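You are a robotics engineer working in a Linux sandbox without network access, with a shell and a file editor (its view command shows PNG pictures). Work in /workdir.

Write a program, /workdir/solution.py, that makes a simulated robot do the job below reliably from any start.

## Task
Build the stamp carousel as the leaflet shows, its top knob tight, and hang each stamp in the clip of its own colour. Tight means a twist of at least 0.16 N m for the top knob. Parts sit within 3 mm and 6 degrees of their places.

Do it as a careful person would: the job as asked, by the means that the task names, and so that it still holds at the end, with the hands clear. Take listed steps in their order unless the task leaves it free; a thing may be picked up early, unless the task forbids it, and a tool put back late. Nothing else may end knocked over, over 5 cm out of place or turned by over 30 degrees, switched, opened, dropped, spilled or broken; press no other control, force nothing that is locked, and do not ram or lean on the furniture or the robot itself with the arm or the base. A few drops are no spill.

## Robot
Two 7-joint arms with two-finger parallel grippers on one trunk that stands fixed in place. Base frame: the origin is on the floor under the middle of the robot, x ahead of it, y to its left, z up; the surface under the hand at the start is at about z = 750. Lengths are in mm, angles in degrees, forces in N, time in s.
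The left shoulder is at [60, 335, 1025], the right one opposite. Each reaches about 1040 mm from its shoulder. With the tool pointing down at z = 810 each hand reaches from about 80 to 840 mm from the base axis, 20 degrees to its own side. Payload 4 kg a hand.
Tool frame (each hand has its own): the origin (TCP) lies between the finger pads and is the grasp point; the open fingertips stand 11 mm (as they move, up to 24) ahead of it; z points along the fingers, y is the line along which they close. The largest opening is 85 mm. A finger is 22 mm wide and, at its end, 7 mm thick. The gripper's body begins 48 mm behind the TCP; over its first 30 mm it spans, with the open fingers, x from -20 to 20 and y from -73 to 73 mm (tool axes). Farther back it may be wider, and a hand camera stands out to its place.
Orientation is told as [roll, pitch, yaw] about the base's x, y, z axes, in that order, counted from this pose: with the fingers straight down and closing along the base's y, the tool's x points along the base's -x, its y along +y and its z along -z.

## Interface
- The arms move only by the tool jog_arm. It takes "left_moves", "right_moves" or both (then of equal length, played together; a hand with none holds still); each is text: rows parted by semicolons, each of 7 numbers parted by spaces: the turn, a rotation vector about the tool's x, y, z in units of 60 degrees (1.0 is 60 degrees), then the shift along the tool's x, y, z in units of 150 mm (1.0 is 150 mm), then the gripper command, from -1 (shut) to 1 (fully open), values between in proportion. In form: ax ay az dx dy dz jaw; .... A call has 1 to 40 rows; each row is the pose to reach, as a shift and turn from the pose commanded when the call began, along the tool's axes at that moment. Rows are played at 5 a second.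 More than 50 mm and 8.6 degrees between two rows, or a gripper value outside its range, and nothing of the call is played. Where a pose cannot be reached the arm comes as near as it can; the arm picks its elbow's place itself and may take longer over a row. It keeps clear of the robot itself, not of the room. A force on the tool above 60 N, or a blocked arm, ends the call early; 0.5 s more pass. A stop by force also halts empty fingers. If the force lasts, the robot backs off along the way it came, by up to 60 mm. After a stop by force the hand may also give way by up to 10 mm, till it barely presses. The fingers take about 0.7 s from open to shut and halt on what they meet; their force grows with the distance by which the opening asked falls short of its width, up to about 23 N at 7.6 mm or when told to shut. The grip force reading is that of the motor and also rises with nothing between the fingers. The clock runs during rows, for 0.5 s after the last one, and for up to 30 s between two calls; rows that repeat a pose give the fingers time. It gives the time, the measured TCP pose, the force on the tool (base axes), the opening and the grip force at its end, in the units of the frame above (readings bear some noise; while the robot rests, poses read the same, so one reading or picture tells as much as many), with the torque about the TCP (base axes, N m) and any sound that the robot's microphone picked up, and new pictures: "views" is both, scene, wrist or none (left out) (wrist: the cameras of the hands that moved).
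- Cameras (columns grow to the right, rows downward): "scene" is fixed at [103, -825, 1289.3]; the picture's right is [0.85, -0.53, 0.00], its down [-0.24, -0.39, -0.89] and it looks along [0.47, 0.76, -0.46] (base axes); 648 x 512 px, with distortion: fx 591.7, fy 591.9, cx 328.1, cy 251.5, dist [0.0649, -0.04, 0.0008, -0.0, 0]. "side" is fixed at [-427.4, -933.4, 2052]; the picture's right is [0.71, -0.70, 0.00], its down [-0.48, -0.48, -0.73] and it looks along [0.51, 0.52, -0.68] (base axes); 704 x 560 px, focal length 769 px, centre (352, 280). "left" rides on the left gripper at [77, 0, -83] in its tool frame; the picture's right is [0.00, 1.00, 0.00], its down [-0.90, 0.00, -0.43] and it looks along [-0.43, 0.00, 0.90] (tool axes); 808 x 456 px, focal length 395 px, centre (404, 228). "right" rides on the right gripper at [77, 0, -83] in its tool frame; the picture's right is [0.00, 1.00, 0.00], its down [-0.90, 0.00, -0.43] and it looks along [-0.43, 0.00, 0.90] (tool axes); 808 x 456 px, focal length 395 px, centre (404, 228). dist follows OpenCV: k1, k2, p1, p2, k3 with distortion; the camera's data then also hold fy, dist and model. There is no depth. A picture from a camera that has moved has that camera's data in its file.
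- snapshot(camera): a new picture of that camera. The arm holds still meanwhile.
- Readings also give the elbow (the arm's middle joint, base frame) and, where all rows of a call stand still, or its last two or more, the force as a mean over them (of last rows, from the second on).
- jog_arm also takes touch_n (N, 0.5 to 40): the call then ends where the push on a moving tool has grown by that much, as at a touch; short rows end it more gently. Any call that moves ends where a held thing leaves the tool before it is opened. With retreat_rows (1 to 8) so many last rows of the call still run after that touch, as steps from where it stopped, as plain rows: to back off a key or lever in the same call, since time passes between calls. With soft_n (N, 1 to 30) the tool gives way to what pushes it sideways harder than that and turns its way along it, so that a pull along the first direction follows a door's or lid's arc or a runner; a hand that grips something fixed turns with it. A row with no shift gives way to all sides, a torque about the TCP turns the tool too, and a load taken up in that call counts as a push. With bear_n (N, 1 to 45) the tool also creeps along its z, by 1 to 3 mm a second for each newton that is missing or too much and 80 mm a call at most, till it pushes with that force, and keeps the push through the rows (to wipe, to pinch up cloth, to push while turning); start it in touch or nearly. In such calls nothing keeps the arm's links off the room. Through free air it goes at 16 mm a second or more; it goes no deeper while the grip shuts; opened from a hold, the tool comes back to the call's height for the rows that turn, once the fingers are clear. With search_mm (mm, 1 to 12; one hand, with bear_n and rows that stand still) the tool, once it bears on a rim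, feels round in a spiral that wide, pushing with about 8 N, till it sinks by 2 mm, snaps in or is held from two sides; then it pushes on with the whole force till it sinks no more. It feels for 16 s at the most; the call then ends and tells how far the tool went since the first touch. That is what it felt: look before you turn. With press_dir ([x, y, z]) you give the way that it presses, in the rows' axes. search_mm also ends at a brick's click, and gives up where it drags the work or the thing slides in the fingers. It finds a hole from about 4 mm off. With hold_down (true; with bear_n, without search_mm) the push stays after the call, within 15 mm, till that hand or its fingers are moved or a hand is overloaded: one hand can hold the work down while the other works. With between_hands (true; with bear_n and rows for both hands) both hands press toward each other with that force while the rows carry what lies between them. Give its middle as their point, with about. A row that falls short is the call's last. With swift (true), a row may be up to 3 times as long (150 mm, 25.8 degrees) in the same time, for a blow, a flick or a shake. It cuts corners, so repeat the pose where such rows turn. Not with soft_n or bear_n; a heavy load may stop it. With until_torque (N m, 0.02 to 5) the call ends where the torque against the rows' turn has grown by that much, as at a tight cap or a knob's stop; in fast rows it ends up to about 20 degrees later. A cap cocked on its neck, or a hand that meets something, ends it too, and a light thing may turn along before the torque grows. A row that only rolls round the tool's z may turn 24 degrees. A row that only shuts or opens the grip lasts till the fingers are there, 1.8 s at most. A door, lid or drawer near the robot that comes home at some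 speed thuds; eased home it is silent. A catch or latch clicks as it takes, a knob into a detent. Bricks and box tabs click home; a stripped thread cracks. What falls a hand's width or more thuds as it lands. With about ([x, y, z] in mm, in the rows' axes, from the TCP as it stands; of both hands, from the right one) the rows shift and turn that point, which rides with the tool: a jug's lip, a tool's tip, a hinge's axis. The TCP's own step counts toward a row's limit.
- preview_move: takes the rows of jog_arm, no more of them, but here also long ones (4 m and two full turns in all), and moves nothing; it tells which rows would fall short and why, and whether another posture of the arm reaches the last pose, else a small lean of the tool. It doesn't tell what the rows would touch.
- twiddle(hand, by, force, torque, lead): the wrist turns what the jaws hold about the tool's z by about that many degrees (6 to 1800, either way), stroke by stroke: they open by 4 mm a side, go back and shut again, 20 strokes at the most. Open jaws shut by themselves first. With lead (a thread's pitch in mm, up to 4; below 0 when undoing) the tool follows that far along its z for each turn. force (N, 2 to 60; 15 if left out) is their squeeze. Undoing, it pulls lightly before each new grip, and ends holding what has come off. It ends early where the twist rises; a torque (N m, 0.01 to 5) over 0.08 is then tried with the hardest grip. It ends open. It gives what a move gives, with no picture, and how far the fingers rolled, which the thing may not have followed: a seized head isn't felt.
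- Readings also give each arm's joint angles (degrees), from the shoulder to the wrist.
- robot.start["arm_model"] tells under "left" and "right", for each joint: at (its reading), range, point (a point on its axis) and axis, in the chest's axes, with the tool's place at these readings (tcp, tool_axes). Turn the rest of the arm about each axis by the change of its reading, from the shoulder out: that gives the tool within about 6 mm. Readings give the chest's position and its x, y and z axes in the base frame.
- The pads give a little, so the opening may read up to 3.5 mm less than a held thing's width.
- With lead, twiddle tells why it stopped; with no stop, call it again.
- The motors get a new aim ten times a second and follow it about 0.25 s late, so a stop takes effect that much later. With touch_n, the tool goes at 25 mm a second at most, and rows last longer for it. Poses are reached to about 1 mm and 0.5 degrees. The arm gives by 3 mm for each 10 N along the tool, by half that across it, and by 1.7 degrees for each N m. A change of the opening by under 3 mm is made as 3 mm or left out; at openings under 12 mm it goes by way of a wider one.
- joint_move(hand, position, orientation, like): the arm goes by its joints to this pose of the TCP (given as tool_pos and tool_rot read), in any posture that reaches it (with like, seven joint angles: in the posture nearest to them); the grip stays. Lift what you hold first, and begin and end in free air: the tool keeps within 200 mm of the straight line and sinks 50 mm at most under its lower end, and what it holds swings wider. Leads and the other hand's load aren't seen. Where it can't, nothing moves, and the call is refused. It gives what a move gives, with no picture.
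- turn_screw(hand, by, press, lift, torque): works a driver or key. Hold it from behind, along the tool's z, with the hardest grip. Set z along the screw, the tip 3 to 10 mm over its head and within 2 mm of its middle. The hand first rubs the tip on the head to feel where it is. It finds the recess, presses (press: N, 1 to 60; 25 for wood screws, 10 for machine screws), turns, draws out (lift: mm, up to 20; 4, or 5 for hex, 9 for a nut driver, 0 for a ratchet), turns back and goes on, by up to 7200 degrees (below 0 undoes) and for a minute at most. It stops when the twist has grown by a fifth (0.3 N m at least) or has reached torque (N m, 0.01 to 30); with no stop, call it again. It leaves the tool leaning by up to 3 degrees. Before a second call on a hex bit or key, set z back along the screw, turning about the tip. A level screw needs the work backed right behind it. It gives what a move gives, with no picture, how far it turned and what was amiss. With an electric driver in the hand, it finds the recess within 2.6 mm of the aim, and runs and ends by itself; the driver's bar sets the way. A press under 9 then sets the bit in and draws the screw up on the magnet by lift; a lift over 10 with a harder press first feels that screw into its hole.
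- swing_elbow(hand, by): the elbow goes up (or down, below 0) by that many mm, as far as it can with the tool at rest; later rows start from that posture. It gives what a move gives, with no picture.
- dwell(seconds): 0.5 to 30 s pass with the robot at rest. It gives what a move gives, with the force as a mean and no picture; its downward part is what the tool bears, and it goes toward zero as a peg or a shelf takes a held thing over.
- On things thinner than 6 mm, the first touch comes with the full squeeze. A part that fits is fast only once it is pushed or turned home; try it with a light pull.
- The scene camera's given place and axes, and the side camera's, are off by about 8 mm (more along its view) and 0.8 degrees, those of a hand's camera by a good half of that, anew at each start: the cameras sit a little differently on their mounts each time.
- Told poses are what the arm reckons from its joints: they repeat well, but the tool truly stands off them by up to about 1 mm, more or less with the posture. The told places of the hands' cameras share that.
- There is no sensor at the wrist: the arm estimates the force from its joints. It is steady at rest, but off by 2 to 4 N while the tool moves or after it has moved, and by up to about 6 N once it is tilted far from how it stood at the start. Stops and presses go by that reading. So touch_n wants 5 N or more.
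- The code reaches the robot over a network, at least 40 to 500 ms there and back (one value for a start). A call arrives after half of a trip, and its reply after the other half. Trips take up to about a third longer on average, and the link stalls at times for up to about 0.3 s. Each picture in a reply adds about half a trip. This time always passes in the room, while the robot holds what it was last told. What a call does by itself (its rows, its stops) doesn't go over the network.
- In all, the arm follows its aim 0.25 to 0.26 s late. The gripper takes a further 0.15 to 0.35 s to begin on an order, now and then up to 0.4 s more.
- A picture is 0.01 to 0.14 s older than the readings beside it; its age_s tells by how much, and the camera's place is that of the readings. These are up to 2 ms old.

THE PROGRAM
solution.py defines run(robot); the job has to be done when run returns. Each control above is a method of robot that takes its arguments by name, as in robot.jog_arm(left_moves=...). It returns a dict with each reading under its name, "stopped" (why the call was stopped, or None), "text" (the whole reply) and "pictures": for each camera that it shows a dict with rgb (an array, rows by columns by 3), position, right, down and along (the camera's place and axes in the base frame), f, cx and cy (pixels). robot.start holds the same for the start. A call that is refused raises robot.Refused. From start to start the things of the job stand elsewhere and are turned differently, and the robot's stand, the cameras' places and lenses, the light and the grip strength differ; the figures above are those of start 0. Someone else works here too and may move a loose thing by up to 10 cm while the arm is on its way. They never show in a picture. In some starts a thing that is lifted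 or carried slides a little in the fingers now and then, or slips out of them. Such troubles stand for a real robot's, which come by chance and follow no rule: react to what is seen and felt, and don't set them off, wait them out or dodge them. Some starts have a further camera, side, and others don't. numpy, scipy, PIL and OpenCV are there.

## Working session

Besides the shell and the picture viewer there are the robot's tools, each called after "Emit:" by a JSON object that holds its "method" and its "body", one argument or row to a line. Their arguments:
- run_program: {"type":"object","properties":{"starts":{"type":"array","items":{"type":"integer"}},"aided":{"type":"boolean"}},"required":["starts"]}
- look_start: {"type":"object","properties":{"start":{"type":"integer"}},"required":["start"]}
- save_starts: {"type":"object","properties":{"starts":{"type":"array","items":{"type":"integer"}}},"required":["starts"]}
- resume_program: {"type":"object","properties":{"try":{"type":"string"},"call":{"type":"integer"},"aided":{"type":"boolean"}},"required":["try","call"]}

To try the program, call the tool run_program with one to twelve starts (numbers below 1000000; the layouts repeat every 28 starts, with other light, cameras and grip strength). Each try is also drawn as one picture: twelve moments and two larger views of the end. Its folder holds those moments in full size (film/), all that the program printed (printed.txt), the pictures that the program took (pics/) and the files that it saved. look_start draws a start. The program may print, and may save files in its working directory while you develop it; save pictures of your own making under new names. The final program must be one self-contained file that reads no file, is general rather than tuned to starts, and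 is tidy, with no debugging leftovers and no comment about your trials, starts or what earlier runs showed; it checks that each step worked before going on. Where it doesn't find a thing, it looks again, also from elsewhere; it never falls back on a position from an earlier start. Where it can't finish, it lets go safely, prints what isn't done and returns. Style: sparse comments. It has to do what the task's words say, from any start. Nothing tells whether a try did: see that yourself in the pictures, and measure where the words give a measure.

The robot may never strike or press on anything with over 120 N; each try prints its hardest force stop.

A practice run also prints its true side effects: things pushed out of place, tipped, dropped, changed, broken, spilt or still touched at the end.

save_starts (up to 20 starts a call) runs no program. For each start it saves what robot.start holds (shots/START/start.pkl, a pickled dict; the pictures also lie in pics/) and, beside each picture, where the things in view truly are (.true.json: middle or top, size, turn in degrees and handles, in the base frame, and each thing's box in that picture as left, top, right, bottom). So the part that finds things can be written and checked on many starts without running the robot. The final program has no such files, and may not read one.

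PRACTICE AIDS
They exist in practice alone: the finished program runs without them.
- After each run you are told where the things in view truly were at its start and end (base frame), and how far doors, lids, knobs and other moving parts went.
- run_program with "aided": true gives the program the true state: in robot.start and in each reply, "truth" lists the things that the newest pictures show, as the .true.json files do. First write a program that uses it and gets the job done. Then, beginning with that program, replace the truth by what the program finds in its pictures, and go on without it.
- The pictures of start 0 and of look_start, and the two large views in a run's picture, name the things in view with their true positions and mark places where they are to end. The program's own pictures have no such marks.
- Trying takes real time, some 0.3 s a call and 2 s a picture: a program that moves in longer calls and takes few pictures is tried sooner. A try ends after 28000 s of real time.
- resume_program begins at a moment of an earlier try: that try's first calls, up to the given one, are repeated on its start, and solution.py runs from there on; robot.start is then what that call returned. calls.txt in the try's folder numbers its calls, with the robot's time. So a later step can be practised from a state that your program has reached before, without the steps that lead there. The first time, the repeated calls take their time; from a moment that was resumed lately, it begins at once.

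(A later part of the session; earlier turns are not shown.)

```bash
cd /workdir && cat -n src/i_job.py
```

```text
     1	
     2	
     3	class Job(Planner):
     4	    """Handles the parts, step by step."""
     5	
     6	    tight = False
     7	
     8	    def check_pick(self, arm, part):
     9	        """Looks whether the part and its neighbours still lie as they did."""
    10	        view = arm.look()
    11	        gone = self.doubted([view], [other for other in self.loose() if across(other.centre - part.centre) < 120])
    12	        if gone:
    13	            self.forget(gone)
    14	            raise Mishap(f"the {gone[0].name} is no longer where it was")
    15	        return view
    16	
    17	    def pick(self, part, route, grip):
    18	        arm = self.take(route.arm)
    19	        arm.travel(route)
    20	        if arm.aim.p[2] > route.hover.p[2] + 15:
    21	            self.check_pick(arm, part)
    22	        arm.opening = grip.opening
    23	        arm.descend(route)
    24	        arm.jaws(grip.opening)
    25	        view, trial = self.check_pick(arm, part), part.at(part.pose)
    26	        fit([resting(trial, 3)], [view], WIDE_FIT, self.scene.parts)
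    27	        there, tool = agreement(trial, [view], self.scene.parts) > BELIEVABLE - 0.1, grip.tool(trial.pose)
    28	        if there and arm.slide(backed(tool, 25)) and arm.creep(tool, 10):
    29	            arm.jaws(0)
    30	            if abs(arm.width + 1 - grip.width) < 4:
    31	                self.forget([part])
    32	                arm.held, arm.grip, part.pose = part, grip, trial.pose
    33	                return arm
    34	            arm.jaws(grip.opening)
    35	        arm.slide(route.hover)
    36	        if part is not self.foot:
    37	            self.forget([part])
    38	        raise Mishap(f"the fingers missed the {part.name}")
    39	
    40	    def lift(self, arm):
    41	        start = arm.aim
    42	        if not (arm.slide(start + 12 * UP, step=6) and arm.slide(start + 70 * UP)):
    43	            raise Mishap(f"the {arm.held.name} could not be lifted")
    44	        self.check_hold(arm, arm.look())
    45	
    46	    def release(self, arm, back=45):
    47	        part = arm.let_go()
    48	        self.scene.parts.append(part)
    49	        arm.jaws(arm.grip.width + 9)
    50	        arm.slide(backed(arm.aim, back), step=20)
    51	        return part
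    52	
    53	    def put_down(self, arm):
    54	        part = arm.held
    55	        spots = self.free_spots(arm, part)
    56	        route = next(filter(None, (self.rest_route(arm, part, arm.grip, slant, spots) for slant in (0, 90, 102))), None)
    57	        if route is None:
    58	            raise Trouble(f"there is no room to put the {part.name} down")
    59	        rest = route.goal @ arm.grip.pose
    60	        self.take(arm).go(route)
    61	        self.check_hold(arm, arm.look())
    62	        arm.slide(arm.grip.tool(rest + 8 * UP))
    63	        arm.slide(arm.grip.tool(rest + -1 * UP), step=4, touch_n=6)
    64	        self.release(arm)
    65	        view = arm.look()
    66	        fit([resting(part, 3)], [view], WIDE_FIT, self.scene.parts)
    67	        if agreement(part, [view], self.scene.parts) < BELIEVABLE:
    68	            self.forget([part])
    69	
    70	    def shift(self, part):
    71	        """Stands or lays the part on a free spot. False if it cannot be taken as things lie."""
    72	        plan = self.plan_shift(part)
    73	        if plan:
    74	            arm = self.pick(part, *plan[1:])
    75	            self.lift(arm)
    76	            self.put_down(arm)
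    77	        return bool(plan)
    78	
    79	    def make_room(self, part):
    80	        """Shifts the part itself if it can be taken, else a neighbour."""
    81	        near = sorted(self.loose(), key=lambda other: across(other.centre - part.centre))
    82	        if not any(self.shift(other) for other in near if across(other.centre - part.centre) < 150):
    83	            self.forget([part])
    84	            raise Mishap(f"there is no way to take the {part.name}")
    85	
    86	    def tidy(self, wanted=None):
    87	        """Empties the hands of all but the wanted part, and finds what was lost."""
    88	        if self.foot not in self.scene.parts:
    89	            self.leave_foot()
    90	        for arm in self.arms:
    91	            if arm.held and arm.held is not wanted:
    92	                self.put_down(arm)
    93	        lost = [part for part in self.missing() if part is wanted or part not in self.given_up]
    94	        if lost and not any(arm.held for arm in self.arms):
    95	            self.hunt()
    96	
    97	    def move_foot(self):
    98	        shift = (self.site - self.foot.pose.p) * (1, 1, 0)
    99	
   100	        def onward(arm, foot, grip):
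   101	            tools = self.clear_way(foot, grip, [foot.pose + 10 * UP, foot.pose + shift + 10 * UP], need=4)
   102	            route = self.pick_route(arm, foot, grip)
   103	            return tools and arm.trace(route.posture, tools)[1] < math.inf and route
   104	
   105	        plan = self.plan(self.foot, (0,), onward) or self.plan(self.foot, SLANTED[1:3], onward)
   106	        if not plan:
   107	            raise Mishap("there is no way to carry the foot")
   108	        arm = self.pick(self.foot, *plan[1:])
   109	        start = arm.aim
   110	        arm.slide(start + 15 * UP, step=5)
   111	        arm.slide(start + 15 * UP + shift, step=12)
   112	        self.leave_foot()
   113	
   114	    def leave_foot(self):
   115	        arm = min(self.arms, key=lambda arm: across(arm.tool.p - self.foot.pose.p) * (arm.held is not self.foot))
   116	        if arm.held:
   117	            arm.slide(arm.aim + -15 * UP, step=5, touch_n=18)
   118	            arm.let_go()
   119	        self.foot.pose = Pose([*self.foot.pose.p[:2], TABLE])
   120	        self.scene.parts.append(self.foot)
   121	        arm.jaws(40)
   122	        arm.slide(arm.aim + 70 * UP, step=20)
   123	        if not self.check_carousel([arm.look()]):
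   124	            self.find_carousel()
   125	
   126	    def prepare(self):
   127	        """Clears the ground round the carousel and brings the foot within reach of both arms."""
   128	        self.choose_site()
   129	        for _ in range(12):
   130	            try:
   131	                self.tidy()
   132	                if across(self.site - self.foot.pose.p) < 12:
   133	                    self.site = self.foot.pose.p
   134	                if any(self.shift(part) for part in self.in_the_way(self.site)):
   135	                    continue
   136	                if across(self.site - self.foot.pose.p) < 12:
   137	                    return
   138	                self.move_foot()
   139	            except Mishap as mishap:
   140	                print(mishap)
   141	                if self.foot in self.scene.parts and not self.missing():
   142	                    self.find_carousel()
   143	                    self.choose_site()
   144	
   145	    def approach(self, arm, route):
   146	        """Carries the part to the route's hover; measures it and the carousel from above and there."""
   147	        arm.travel(route)
   148	        if arm.aim.p[2] > route.hover.p[2] + 5:
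   149	            self.check_work(arm, route)
   150	        arm.descend(route)
   151	        self.check_work(arm, route)
   152	
   153	    def check_work(self, arm, route=None):
   154	        view, before, seat = arm.look(), arm.grip.pose, self.seat(arm.held)
   155	        if not self.check_hold(arm, view):
   156	            raise Mishap(f"the {arm.held.name} cannot be made out in the fingers")
   157	        if not self.check_carousel([view]):
   158	            self.find_carousel()
   159	            raise Mishap("the carousel was not seen in its place")
   160	        change = before.offset(arm.grip.pose)
   161	        if route and (across(self.seat(arm.held).p - seat.p) > 8 or np.linalg.norm(change[3:]) > 8):
   162	            raise Mishap(f"the way for the {arm.held.name} has changed")
   163	
   164	    def lower(self, arm, pose):
   165	        """Lowers the held part over the spindle; its tip and the step below the thread are felt for."""
   166	        goal = arm.grip.tool(pose)
   167	        arm.slide(arm.grip.tool(Pose([*pose.p[:2], self.foot.pose.p[2] + SPINDLE_TOP + 3], pose.R)))
   168	        start = arm.aim
   169	        for _ in range(4):
   170	            if arm.slide(goal, touch_n=6) or arm.tool.p[2] < goal.p[2] + 2.2:
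   171	                return
   172	            arm.feel()
   173	            goal = Pose([*arm.tool.p[:2], min(goal.p[2], arm.tool.p[2] + 1)], goal.R)
   174	        arm.slide(Pose([*arm.tool.p[:2], start.p[2] + 15], start.R), step=15)
   175	        raise Mishap(f"the {arm.held.name} did not go over the spindle")
   176	
   177	    def slip_on(self, arm):
   178	        seat = self.seat(arm.held)
   179	        if arm.held.shape is SMALL_WHEEL:
   180	            seat = Pose(seat.p, yawed(heading(self.parts["large wheel"].pose.R[:, 0]) + 45))
   181	        self.lower(arm, self.lowest_hold(arm.grip, seat))
   182	        self.release(arm, 70).pose = seat
   183	
   184	    def screw_on(self, arm):
   185	        knob = arm.held
   186	        seat = self.seat(knob)
   187	        self.lower(arm, Pose(self.foot.pose.p + UP * (SPINDLE_TOP - 5.5), seat.R))
   188	        arm.slide(arm.aim + -2 * UP, touch_n=5)
   189	        self.scene.parts.append(arm.let_go())
   190	        if lean(-arm.aim.R) > 3:
   191	            arm.jaws(arm.grip.width + 12)
   192	        self.tighten(arm, knob)
   193	
   194	    def tighten(self, arm, knob):
   195	        """Turns till the twist has stopped the fingers twice in a row."""
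   196	        self.tight, stopped = False, False
   197	        for _ in range(12):
   198	            if arm.opening:
   199	                grip = Grip(knob, KNOB.bands[0], heading(arm.aim.R[:, 0]), 0)
   200	                arm.slide(grip.tool(Pose(self.seat(knob).p + UP)))
   201	            before, (rolled, stopped) = stopped, arm.twiddle(540)
   202	            self.tight = before and stopped and rolled < 60
   203	            if self.tight:
   204	                break
   205	        knob.pose = self.seat(knob)
   206	        arm.slide(arm.aim + 60 * UP, step=20)
   207	
   208	    def hang(self, arm):
   209	        stamp = arm.held
   210	
   211	        def way():
   212	            spin = 90 * round(wrap(heading(stamp.pose.R[:, 0]) - heading(self.seat(stamp).R[:, 0])) / 90)
   213	            return [arm.grip.tool(pose) for pose in self.clip_way(stamp, spin)]
   214	
   215	        before, mouth, _ = way()
   216	        if arm.creep(before, 8) and arm.creep(mouth, 10):
   217	            view = arm.look()
   218	            if self.check_hold(arm, view) and self.check_carousel([view]) and across(way()[1].p - arm.tool.p) < 4:
   219	                arm.slide(way()[2], step=5, touch_n=6)
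   220	                self.release(arm)
   221	                return
   222	        arm.slide(before, before + 45 * UP, step=12)
   223	        raise Mishap(f"the {stamp.name} did not enter its clip")
   224	
   225	    def confirm(self, arm, part):
   226	        """Checks that the part sits in its place, if need be from other sides too."""
   227	        views = [arm.look()]
   228	        if not (self.check_carousel(views) and self.seen_seated(part, views)):
   229	            self.forget([part])
   230	            if not self.seen_seated(part, self.find_carousel()):
   231	                raise Mishap(f"the {part.name} is not in its place")
   232	
   233	    def fetch(self, part):
   234	        """Takes the part up for mounting; None if it first had to be looked for or moved."""
   235	        if part in self.missing():
   236	            if part.pose is not None and self.seen_seated(part, self.find_carousel()):
   237	                return None
   238	            raise Mishap(f"the {part.name} was not found")
   239	        plan = self.plan(part, (0,), self.mount_route)
   240	        if plan is None:
   241	            if not any(self.shift(other) for other in self.in_the_way(self.foot.pose.p) if other is not part):
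   242	                self.make_room(part)
   243	            return None
   244	        arm = self.pick(part, *plan[1:])
   245	        self.lift(arm)
   246	        return arm
   247	
   248	    def mount(self, part):
   249	        failures = 0
   250	        for _ in range(14):
   251	            try:
   252	                self.site = self.foot.pose.p
   253	                self.tidy(part if failures % 3 < 2 else None)
   254	                arm = next((arm for arm in self.arms if arm.held is part), None) or self.fetch(part)
   255	                route = arm and self.mount_route(arm, part, arm.grip)
   256	                if route:
   257	                    self.approach(arm, route)
   258	                    (self.hang if is_stamp(part) else self.screw_on if part.shape is KNOB else self.slip_on)(arm)
   259	                    self.confirm(arm, part)
   260	                elif arm:
   261	                    self.put_down(arm)
   262	            except Mishap as mishap:
   263	                print(mishap)
   264	                failures += 1
   265	            if part.mounted or failures > 6:
   266	                break
   267	        return part.mounted
   268	
   269	    def straighten(self, stamp):
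   270	        """Turns a hanging stamp square to its clip."""
   271	        error = wrap(heading(self.seat(stamp).R[:, 0]) - heading(stamp.pose.R[:, 0]), 180 if stamp.shape is LARGE_STAMP else 90)
   272	
   273	        def way():
   274	            return [stamp.pose + 2.5 * UP, spun(stamp.pose, error) + 2.5 * UP, spun(stamp.pose, error)]
   275	
   276	        def onward(arm, _, grip):
   277	            tools = self.clear_way(stamp, grip, way(), [self.wheel_of(stamp)], 1)
   278	            return tools and arm.route(tools)
   279	
   280	        plan = abs(error) > 4.5 and self.plan(stamp, SLANTED[:3], onward)
   281	        if plan:
   282	            arm = self.pick(stamp, *plan[1:])
   283	            arm.slide(*map(arm.grip.tool, way()), step=5)
   284	            self.release(arm)
   285	            self.confirm(arm, stamp)
   286	
   287	    def inspect(self):
   288	        """Looks the hanging stamps over. One that a second round of views misses too counts as lost."""
   289	        self.tidy()
   290	        doubted = list(filter(is_stamp, self.mounted()))
   291	        for _ in range(2):
   292	            if doubted:
   293	                views = self.find_carousel()
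   294	                doubted = [part for part in doubted if not self.seen_seated(part, views)]
   295	        self.forget(doubted)
   296	        for stamp in filter(is_stamp, self.mounted()):
   297	            self.straighten(stamp)
   298	
   299	    def stack(self, *names):
   300	        for name in names:
   301	            if not self.mount(self.parts[name]):
   302	                raise Trouble(f"the {name} could not be mounted")
   303	
   304	    def hang_all(self, colours):
   305	        stamps = [self.parts[colour + " stamp"] for colour in colours]
   306	        for _ in range(3):
   307	            waiting = [stamp for stamp in stamps if not stamp.mounted]
   308	            for stamp in sorted(waiting, key=lambda stamp: lean(stamp.pose.R) if stamp in self.loose() else 180):
   309	                self.mount(stamp)
   310	            try:
   311	                if waiting:
   312	                    self.inspect()
   313	            except Mishap as mishap:
   314	                print(mishap)
   315	
   316	    def build(self):
   317	        self.stack("first sleeve", "large wheel")
   318	        self.hang_all(LARGE_COLOURS)
   319	        self.stack("second sleeve", "small wheel", "knob")
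   320	        self.hang_all(LARGE_COLOURS + SMALL_COLOURS)
   321	
   322	    def undone(self):
   323	        names = [f"the {name} is not in its place" for name, part in self.parts.items() if not part.mounted]
   324	        return names + ["the knob is not tight"] * (not self.tight)
   325	
   326	    def finish(self):
   327	        """Lets go of whatever is still held and takes the hands away."""
   328	        for arm in sorted(self.arms, key=lambda arm: not arm.held):
   329	            try:
   330	                if arm.held is self.foot:
   331	                    self.leave_foot()
   332	                elif arm.held:
   333	                    self.put_down(arm)
   334	            except Trouble:
   335	                if arm.held:
   336	                    arm.slide(arm.aim + (TABLE + 20 - arm.aim.p[2]) * UP, touch_n=6)
   337	                    self.release(arm)
   338	            try:
   339	                arm.park()
   340	            except Trouble:
   341	                arm.slide(arm.aim + 60 * UP)
   342	
   343	
   344	def run(robot):
   345	    job = Job(robot)
   346	    try:
   347	        job.survey()
   348	        job.prepare()
   349	        job.build()
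   350	    except (Trouble, robot.Refused) as trouble:
   351	        print(trouble)
   352	    job.finish()
   353	    print("Not done: " + "; ".join(job.undone()) if job.undone() else "The carousel is built and all stamps hang.")
```

```bash
cd /workdir && cat dev/dry.py dev/dbg.py dev/lib.py dev/build.sh dev/sub.py; cat tmp/p.py | head -30; ls; ls dev tmp | head -120
```

```text
import sys
exec(open('/workdir/dev/lib.py').read())
class Fake:
    class Refused(Exception): pass
    def __init__(s, lay):
        s.start=pickle.load(open(f'shots/{lay}/start.pkl','rb')); s.arms={}; s.n=0; s.low=99
    def bind(s, job):
        s.job=job
        for a in job.arms: s.arms[a.name]=dict(arm=a,q=a.joints.copy(),pose=a.tool,w=85.)
    def reply(s,**k):
        r=dict(stopped=None,text='',time=s.n,**k); s.n+=1
        for n,a in s.arms.items():
            r[n+'_joint angles']=a['q']; r[n+'_grip_width']=a['w']; r[n+'_ft_force']=np.zeros(3)
            r[n+'_tool_pos']=a['pose'].p-a['arm'].offsets[0]; r[n+'_tool_rot']=Rotation.from_matrix(a['pose'].R@DOWN).as_euler('xyz',degrees=True)
        return r
    def jog_arm(s,left_moves=None,right_moves=None,**k):
        a=s.arms['left' if left_moves else 'right']; P=a['pose']
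        for row in (left_moves or right_moves).split(';'):
            x=np.array(row.split(),float); g=P@Pose(x[3:6]*150,turn(x[:3]*60)); q=a['arm'].chain.follow(a['q'],g)
            if q is None or a['arm'].chain.margin(q)<0: print('   FALLS SHORT',g.p,a['q']); break
            a['q'],a['pose']=q,g; a['w']=42.5*(x[6]+1) if x[6]>-0.99 else s.gw
        return s.reply()
    def joint_move(s,hand,position,orientation,like):
        a=s.arms[hand]; a['q']=np.array(like); a['pose']=Pose(position+a['arm'].offsets[0],Rotation.from_euler('xyz',orientation,degrees=True).as_matrix()@DOWN); return s.reply()
    def twiddle(s,hand,**k):
        s.arms[hand]['w']=44; r=s.reply(**{'fingers rolled':10}); r['stopped']='torque asked'; return r
def dry(lay,edit=None):
    rb=Fake(lay); job=Job(rb); rb.bind(job); P,B=load_found(lay); T0=time.time()
    job.scene.set_boards(B); job.foot.pose=[p for p in P if p.name=='foot'][0].pose; job.scene.parts=[job.foot]
    for p in P:
        if p.name!='foot': job.parts[p.name].pose=p.pose; job.scene.parts.append(job.parts[p.name])
    if edit: edit(job)
    _pick=job.pick; out=[]
    def pick(part,route,grip):
        rb.gw=grip.width; out.append('%s/%s%s t%.0f c%.0f'%(part.name[:4]+part.name.split()[-1][0],route.arm.name[0],'' if lean(part.pose.R)<5 else ' L%.0f'%lean(part.pose.R),grip.tilt(),route.cost)); return _pick(part,route,grip)
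    job.pick=pick
    def hold(arm,view): arm.held.pose=arm.tool@arm.grip.pose; return True
    job.check_hold=hold; job.check_carousel=lambda v:True; job.doubted=lambda v,p:[]; job.find_carousel=lambda:[]
    def seated(part,views): part.mounted=True; return True
    job.seen_seated=seated
    def hunt():
        for p in job.missing(): print('   hunt',p.name); job.scene.parts.append(p)
    job.hunt=hunt
    f0=job.foot.pose.p
    try: job.prepare(); job.build()
    except Trouble as t: print('  TROUBLE',t)
    job.finish(); print(lay,'%.0fs'%(time.time()-T0),'calls',rb.n,f0[:2].round(),job.foot.pose.p[:2].round(),job.undone(),'|',', '.join(out),flush=True)
Arm.look=lambda s:None
def fit(*a,**k): pass
def agreement(*a,**k): return 1
if __name__=='__main__':
    for l in sys.argv[1:]: dry(int(l))
def mk(lay):
    rb=Fake(lay); job=Job(rb); rb.bind(job); P,B=load_found(lay)
    job.scene.set_boards(B); job.foot.pose=[p for p in P if p.name=='foot'][0].pose; job.scene.parts=[job.foot]
    for p in P:
        if p.name!='foot': job.parts[p.name].pose=p.pose; job.scene.parts.append(job.parts[p.name])
    job.site=job.foot.pose.p
    return job


import os, pickle, time, traceback
W0 = os.times().elapsed
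np.set_printoptions(precision=1, suppress=True, linewidth=200, legacy="1.25")
LOG = open("log.txt", "w"); ST = dict(t=0, n=0, job=None, looks=[]); SHOTS = []
def log(*a): LOG.write(" ".join(map(str, a)) + "\n"); LOG.flush()
def wrapm(cls, name, before=None, after=None):
    f = getattr(cls, name)
    def g(self, *a, **k):
        c = before(self, *a, **k) if before else None
        try: r = f(self, *a, **k)
        except Trouble as e:
            if not hasattr(e, "seen"): e.seen = 1; log("!! %s: %s" % (name, e))
            raise
        if after: after(self, r, c, *a, **k)
        return r
    setattr(cls, name, g)
class Spy:
    def __init__(s, r): s.r, s.start, s.Refused = r, r.start, r.Refused
    def __getattr__(s, n):
        def g(**k):
            try: r = getattr(s.r, n)(**k)
            except s.Refused as e: log("REFUSED", n, e); raise
            ST["n"] += 1; ST["t"] = r.get("time", ST["t"]); ST["op"] = n[:4] + "".join(" %s%s" % (q[:2], k[q]) for q in ("touch_n", "bear_n") if q in k); ST["r"] = r
            if n == "twiddle": log("#%d %.0f twiddle" % (ST["n"], ST["t"]), r["fingers rolled"], r["stopped"], r[k["hand"] + "_tool_pos"], r[k["hand"] + "_grip_width"])
            return r
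        return g
def _settle(self, reply, goal, _f=Arm.settle):
    try: return _f(self, reply, goal)
    finally:
        m = goal.offset(self.tool)
        log("#%d %.0f %s %s %s miss %s %.1f F%s w%.1f %s" % (ST["n"], ST["t"], self.name[0], ST["op"], goal.p, m[:3], np.linalg.norm(m[3:]), self.force.round().astype(int), self.width, (reply["stopped"] or "")[:60]))
Arm.settle = _settle
def state(job): return {p.name: (p.pose.p, p.pose.R, p.mounted, p in job.scene.parts) for p in [job.foot, *job.parts.values()] if p.pose is not None}
def _look(self, v, c):
    self.last = v; v.n = ST["n"]; j = ST["job"]
    ST["looks"].append(dict(n=v.n, arm=self.name, w=self.width, err=self.camera.error, grey=self.camera.grey, parts=state(j), boards=[(b.pose.p, b.pose.R) for b in j.scene.boards],
                            held=self.held and (self.held.name, self.grip.pose.p, self.grip.pose.R, self.grip.waist, self.grip.width)))
    pickle.dump(ST["looks"], open("looks.pkl", "wb"))
wrapm(Arm, "look", None, _look)
def crop(v, parts, size=200, half=None, at=None, text=""):
    U = np.vstack([v.pixels(p.pose(outline(p, v, parts)[0])) for p in parts])
    at = parts[0].centre if at is None else at; c = v.pixels(at)
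    h = (half or parts[0].shape.radius * 1.2) * v.focal / max(v.eye.local(at)[2], 30); s = size / 2 / h
    A = np.array([[s, 0, size / 2 - c[0] * s], [0, s, size / 2 - c[1] * s]])
    im = cv2.warpAffine((255 * (v.rgb / 255.) ** .7).astype(np.uint8), A, (size, size), flags=cv2.INTER_CUBIC)
    for u in U @ A[:, :2].T + A[:, 2]:
        if (u >= 0).all() and (u < size - 1).all(): im[int(u[1] + .5), int(u[0] + .5)] = (0, 255, 0)
    cv2.putText(im, "%d %s" % (getattr(v, "n", 0), text), (2, 12), 0, .42, (255, 255, 0)); SHOTS.append(im[..., ::-1].copy())
    k = (len(SHOTS) - 1) // 40; ims = SHOTS[40 * k:]; ims = ims + [SHOTS[0] * 0] * (-len(ims) % 8)
    cv2.imwrite("fits%d.png" % k, np.vstack([np.hstack(ims[i:i + 8]) for i in range(0, len(ims), 8)]))
def _hold(self, r, g, arm, view):
    s = agreement(arm.held, [view]); w = arm.grip.waist
    log("    hold", arm.held.name, r, "%.2f" % s, arm.grip.pose(w) - g(w), g.offset(arm.grip.pose)[3:], "label %.2f" % arm.held.label); crop(view, [arm.held], text="hold %.2f" % s)
wrapm(Watch, "check_hold", lambda s, arm, view: arm.grip.pose, _hold)
def _car(self, r, p, views):
    o = self.scene.parts + [a.held for a in self.arms if a.held]
    log("    foot", r, "%.2f" % agreement(self.foot, views, o), self.foot.pose.p, p.offset(self.foot.pose)[:3], *["| %s %.2f yaw %.1f lean %.1f" % (w.name[0], agreement(w, views, o), heading(w.pose.R[:, 0]), lean(w.pose.R)) for w in self.mounted() if is_wheel(w)])
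    crop(views[0], [self.foot] + self.mounted() + [a.held for a in self.arms if a.held], half=95, at=self.foot.pose.p + 90 * UP, text="foot")
wrapm(Watch, "check_carousel", lambda s, v: s.foot.pose, _car)
wrapm(Watch, "seen_seated", None, lambda s, r, c, part, views: log("    seated", part.name, r, "%.2f" % agreement(part, views, s.scene.parts), part.pose.p, "lean %.1f yaw %.1f" % (lean(part.pose.R), heading(part.pose.R[:, 0]))))
wrapm(Watch, "seek", lambda s, v: s.missing(), lambda s, r, c, v: [log("    found", p.name, *((p.centre, "lean %.0f yaw %.0f %.2f label %.2f" % (lean(p.pose.R), heading(p.pose.R[:, 0]), agreement(p, best_views(p.centre, v, 5), s.scene.parts), p.label)) if p in s.scene.parts else ["NOT"])) for p in c])
wrapm(Watch, "doubted", None, lambda s, r, c, v, parts: r and log("    doubted", [p.name for p in r]))
wrapm(Watch, "survey", None, lambda s, r, c: log("    cal", [a.camera.error.round(2).tolist() for a in s.arms], "foot", s.foot.pose.p, "cloth", len(s.scene.cloth)))
wrapm(Job, "pick", lambda s, part, route, grip: log("== pick", part.name, route.arm.name, "lean %.0f tilt %.0f cam %.0f" % (lean(part.pose.R), grip.tilt(), heading(route.goal.R[:, 0])), part.centre) or part.pose,
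      lambda s, r, p, part, route, grip: (log("    moved", p.offset(part.pose)), crop(r.last, [part], text="pick")))
for _n in "put_down", "move_foot", "hunt", "find_carousel", "inspect", "finish", "slip_on", "screw_on", "hang", "approach", "make_room":
    wrapm(Job, _n, lambda s, *a, _n=_n: log("== %s" % _n, "cpu %.0f wall %.0f" % (time.process_time(), os.times().elapsed - W0)))
wrapm(Job, "__init__", lambda s, r: ST.update(job=s))
_run = run
def run(robot):
    try: _run(Spy(robot))
    except Exception: log(traceback.format_exc()); raise
    finally: log("END t %.0f calls %d cpu %.0f wall %.0f" % (ST["t"], ST["n"], time.process_time(), os.times().elapsed - W0))
import pickle,time,glob,json,sys,os,re
os.chdir('/workdir')
for _f in sorted(glob.glob('src/[a-y]_*.py')): exec(compile(open(_f).read(),_f,'exec'))
np.set_printoptions(precision=2,suppress=True,linewidth=170)
def survey_dir(s): return sorted(glob.glob(f'runs/00[67]_start{s}'))[-1]
LAY=[0,3,7,10,11,13,17,19,20,21,23,26]
def load_views(s):
    L=pickle.load(open(survey_dir(s)+'/log.pkl','rb')); C={'left':Camera(),'right':Camera()}
    V=[View(c,C[h],w) for h,c,w in L]
    for v,(h,c,w) in zip(V,L): v.hand=h
    return V,C
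def truth_of(s):
    T={}
    for f in glob.glob(f'shots/{s}/pics/*.true.json'):
        for t in json.load(open(f))['things']:
            if 'centre' in t: T[(t['name'],tuple(t['centre']))]=t
    return list(T.values())
def crop(v,parts,size=200,half=None,at=None,gamma=.7):
    U=[v.pixels(p.pose(outline(p,v)[0])) for p in parts]; U=np.vstack(U) if U else np.zeros((0,2))
    c=v.pixels(parts[0].centre if at is None else at)
    if half is None: half=parts[0].shape.radius*1.15
    h=half*v.focal/max(v.eye.local(parts[0].centre if at is None else at)[2],30); s=size/2/h
    A=np.array([[s,0,size/2-c[0]*s],[0,s,size/2-c[1]*s]])
    im=cv2.warpAffine((255*(v.rgb/255.)**gamma).astype(np.uint8),A,(size,size),flags=cv2.INTER_CUBIC)
    for u in U@A[:,:2].T+A[:,2]:
        if (u>=0).all() and (u<size-1).all(): im[int(u[1]+.5):int(u[1]+.5)+1+(size>250),int(u[0]+.5):int(u[0]+.5)+1+(size>250)]=(0,255,0)
    return im[...,::-1].copy()
def sheet(ims,n,path='tmp/a.png'):
    ims=list(ims); ims+=[ims[0]*0]*(-len(ims)%n); cv2.imwrite(path,np.vstack([np.hstack(ims[i:i+n]) for i in range(0,len(ims),n)]))
def match(p,T):
    key={'knob':'knob','first sleeve':'sleeve','second sleeve':'sleeve','large wheel':'large clip','small wheel':'small clip','foot':'foot','board':'board'}.get(p.name,p.name.split()[0]+' hand')
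    c=[t for t in T if key in t['name']]
    if not c: return None
    return min(c,key=lambda t:np.linalg.norm(p.centre-t['centre']))
def load_found(s,views=False):
    L,cal=pickle.load(open(f'tmp/found{s}.pkl','rb')); K={p.name:p for p in kit()}; P=[];B=[]
    for n,p,R in L:
        if n=='board': B.append(Part(n,PLANK,(),Pose(p,R)))
        elif n=='foot': P.append(Part(n,FOOT,(),Pose(p,R)))
        else: P.append(K[n].at(Pose(p,R)))
    if not views: return P,B
    V,C=load_views(s)
    for h in C: C[h].error,C[h].grey=cal[h]
    for v in V: v.remount()
    return P,B,V
from PIL import Image
class Run:
    def __init__(s,d):
        s.d=sorted(glob.glob(f'runs/{d}*'))[-1]; s.L={l['n']:l for l in pickle.load(open(s.d+'/looks.pkl','rb'))}
        s.F=dict(zip(s.L,[f[:-4] for f in sorted(glob.glob(s.d+'/pics/*.png'),key=lambda f:int(os.path.basename(f).split('_')[0])) if '/000_' not in f]))
    def view(s,n):
        l=s.L[n]; f=s.F[n]; c=json.load(open(f+'.json')); c['rgb']=np.array(Image.open(f+'.png').convert('RGB'))
        cam=Camera(); cam.error,cam.grey=l['err'],l['grey']; v=View(c,cam,l['w']); v.n=n; return v
    def parts(s,n):
        K={p.name:p for p in kit()+[Part('foot',FOOT)]}; l=s.L[n]; out={}
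        for k,(p,R,m,there) in l['parts'].items():
            K[k].pose=Pose(p,R); K[k].mounted=m
            if there: out[k]=K[k]
        return out
    def held(s,n,v):
        h=s.L[n]['held']
        if h: return {p.name:p for p in kit()+[Part('foot',FOOT)]}[h[0]].at(v.tool@Pose(h[1],h[2]))
#!/bin/bash
cd /workdir; cat src/[a-y]_*.py "$@" > solution.py; python -c "compile(open('solution.py').read(),'s','exec')"
def sub(f,a,b,n=1):
    f='/workdir/src/'+f; s=open(f).read(); assert s.count(a)==n,(f,a,s.count(a)); open(f,'w').write(s.replace(a,b))
exec(open('/workdir/dev/sub.py').read())
def between(f,a,b,new):
    f='/workdir/src/'+f; s=open(f).read(); assert s.count(a)==1,(a,s.count(a)); i=s.index(a); j=s.index(b,i); open(f,'w').write(s[:i]+new+s[j:])
# grips
between('f_scene.py','class Grip:','    def tool(self, pose):','''class Grip:
    """How a part sits in the hand. The tool pose is given in the part's frame."""

    def __init__(self, tool, waist, width, firm=True):
        self.pose, self.waist, self.width, self.opening, self.firm = tool.inverse(), UP * waist, width, width + 12, firm

''')
sub('f_scene.py','''class Route:''','''def band_grip(part, band, spin, tilt):
    """A grip on a round band, for a camera heading round the part's axis and a tilt of the fingers to it."""
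    height, radius, depth = band
    axes = hand_down(spin, tilt)
    # A part that lies low is taken with the pads' lower corners.
    corner = (depth - 11) * np.clip(2 * (part.pose.R @ axes)[2, 0], -1, 1) * (lean(part.pose.R) > 45)
    return Grip(Pose(UP * height - axes @ (corner, 0, fingertip(2 * radius) - depth), axes), height, 2 * radius)


def pinch(part, height, side, tilt):
    """A grip across the part however it lies, good enough to drag it; None if the pads cannot get round it."""
    axes, points, spot = hand_down(side, tilt), part.cloud(), part.pose(UP * height)
    tips = spot + 6 * axes[:, 2]
    tips[2] = max(tips[2], points[:, 2].min() + 3 + 11 * abs(axes[2, 0]))
    x, y, z = ((points - tips) @ axes).T
    y, (low, _, deep) = y[(abs(x) < 12) & (z < 1)], (spot - tips) @ axes
    if abs(low) > 9 or deep > -1 or not len(y) or np.ptp(y) > 70:
        return None
    tool = Pose(tips + axes @ (0, (y.min() + y.max()) / 2, -fingertip(np.ptp(y))), axes)
all_truth.txt
dev
pics
runs
shots
solution.py
src
start0
tmp
dev:
ba0.py
base.py
build.sh
dbg.py
dims.py
dims2.py
dry.py
eng0.py
fing.py
fing2.py
hold_data.py
kin0.py
lib.py
meas.py
ortho0.py
sub.py
t_cal.py
t_chain.py
t_find.py
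t_find2.py
t_foot.py
t_hold.py
t_hold2.py
t_mos.py
truth.py
x_arm0.py
x_feel.py
x_foot.py
x_phys.py
x_survey.py

tmp:
a.png
a13.png
a20.png
a26.png
a31.png
a51.png
b.png
cal.pkl
d1.txt
d2.txt
found0.pkl
found10.pkl
found11.pkl
found13.pkl
found17.pkl
found19.pkl
found20.pkl
found21.pkl
found23.pkl
found26.pkl
found3.pkl
found7.pkl
h.py
o1.txt
o2.txt
p.py
scenes0.png
scenes12.png
scenes18.png
scenes24.png
scenes6.png
src_021
src_v1
v.py
```

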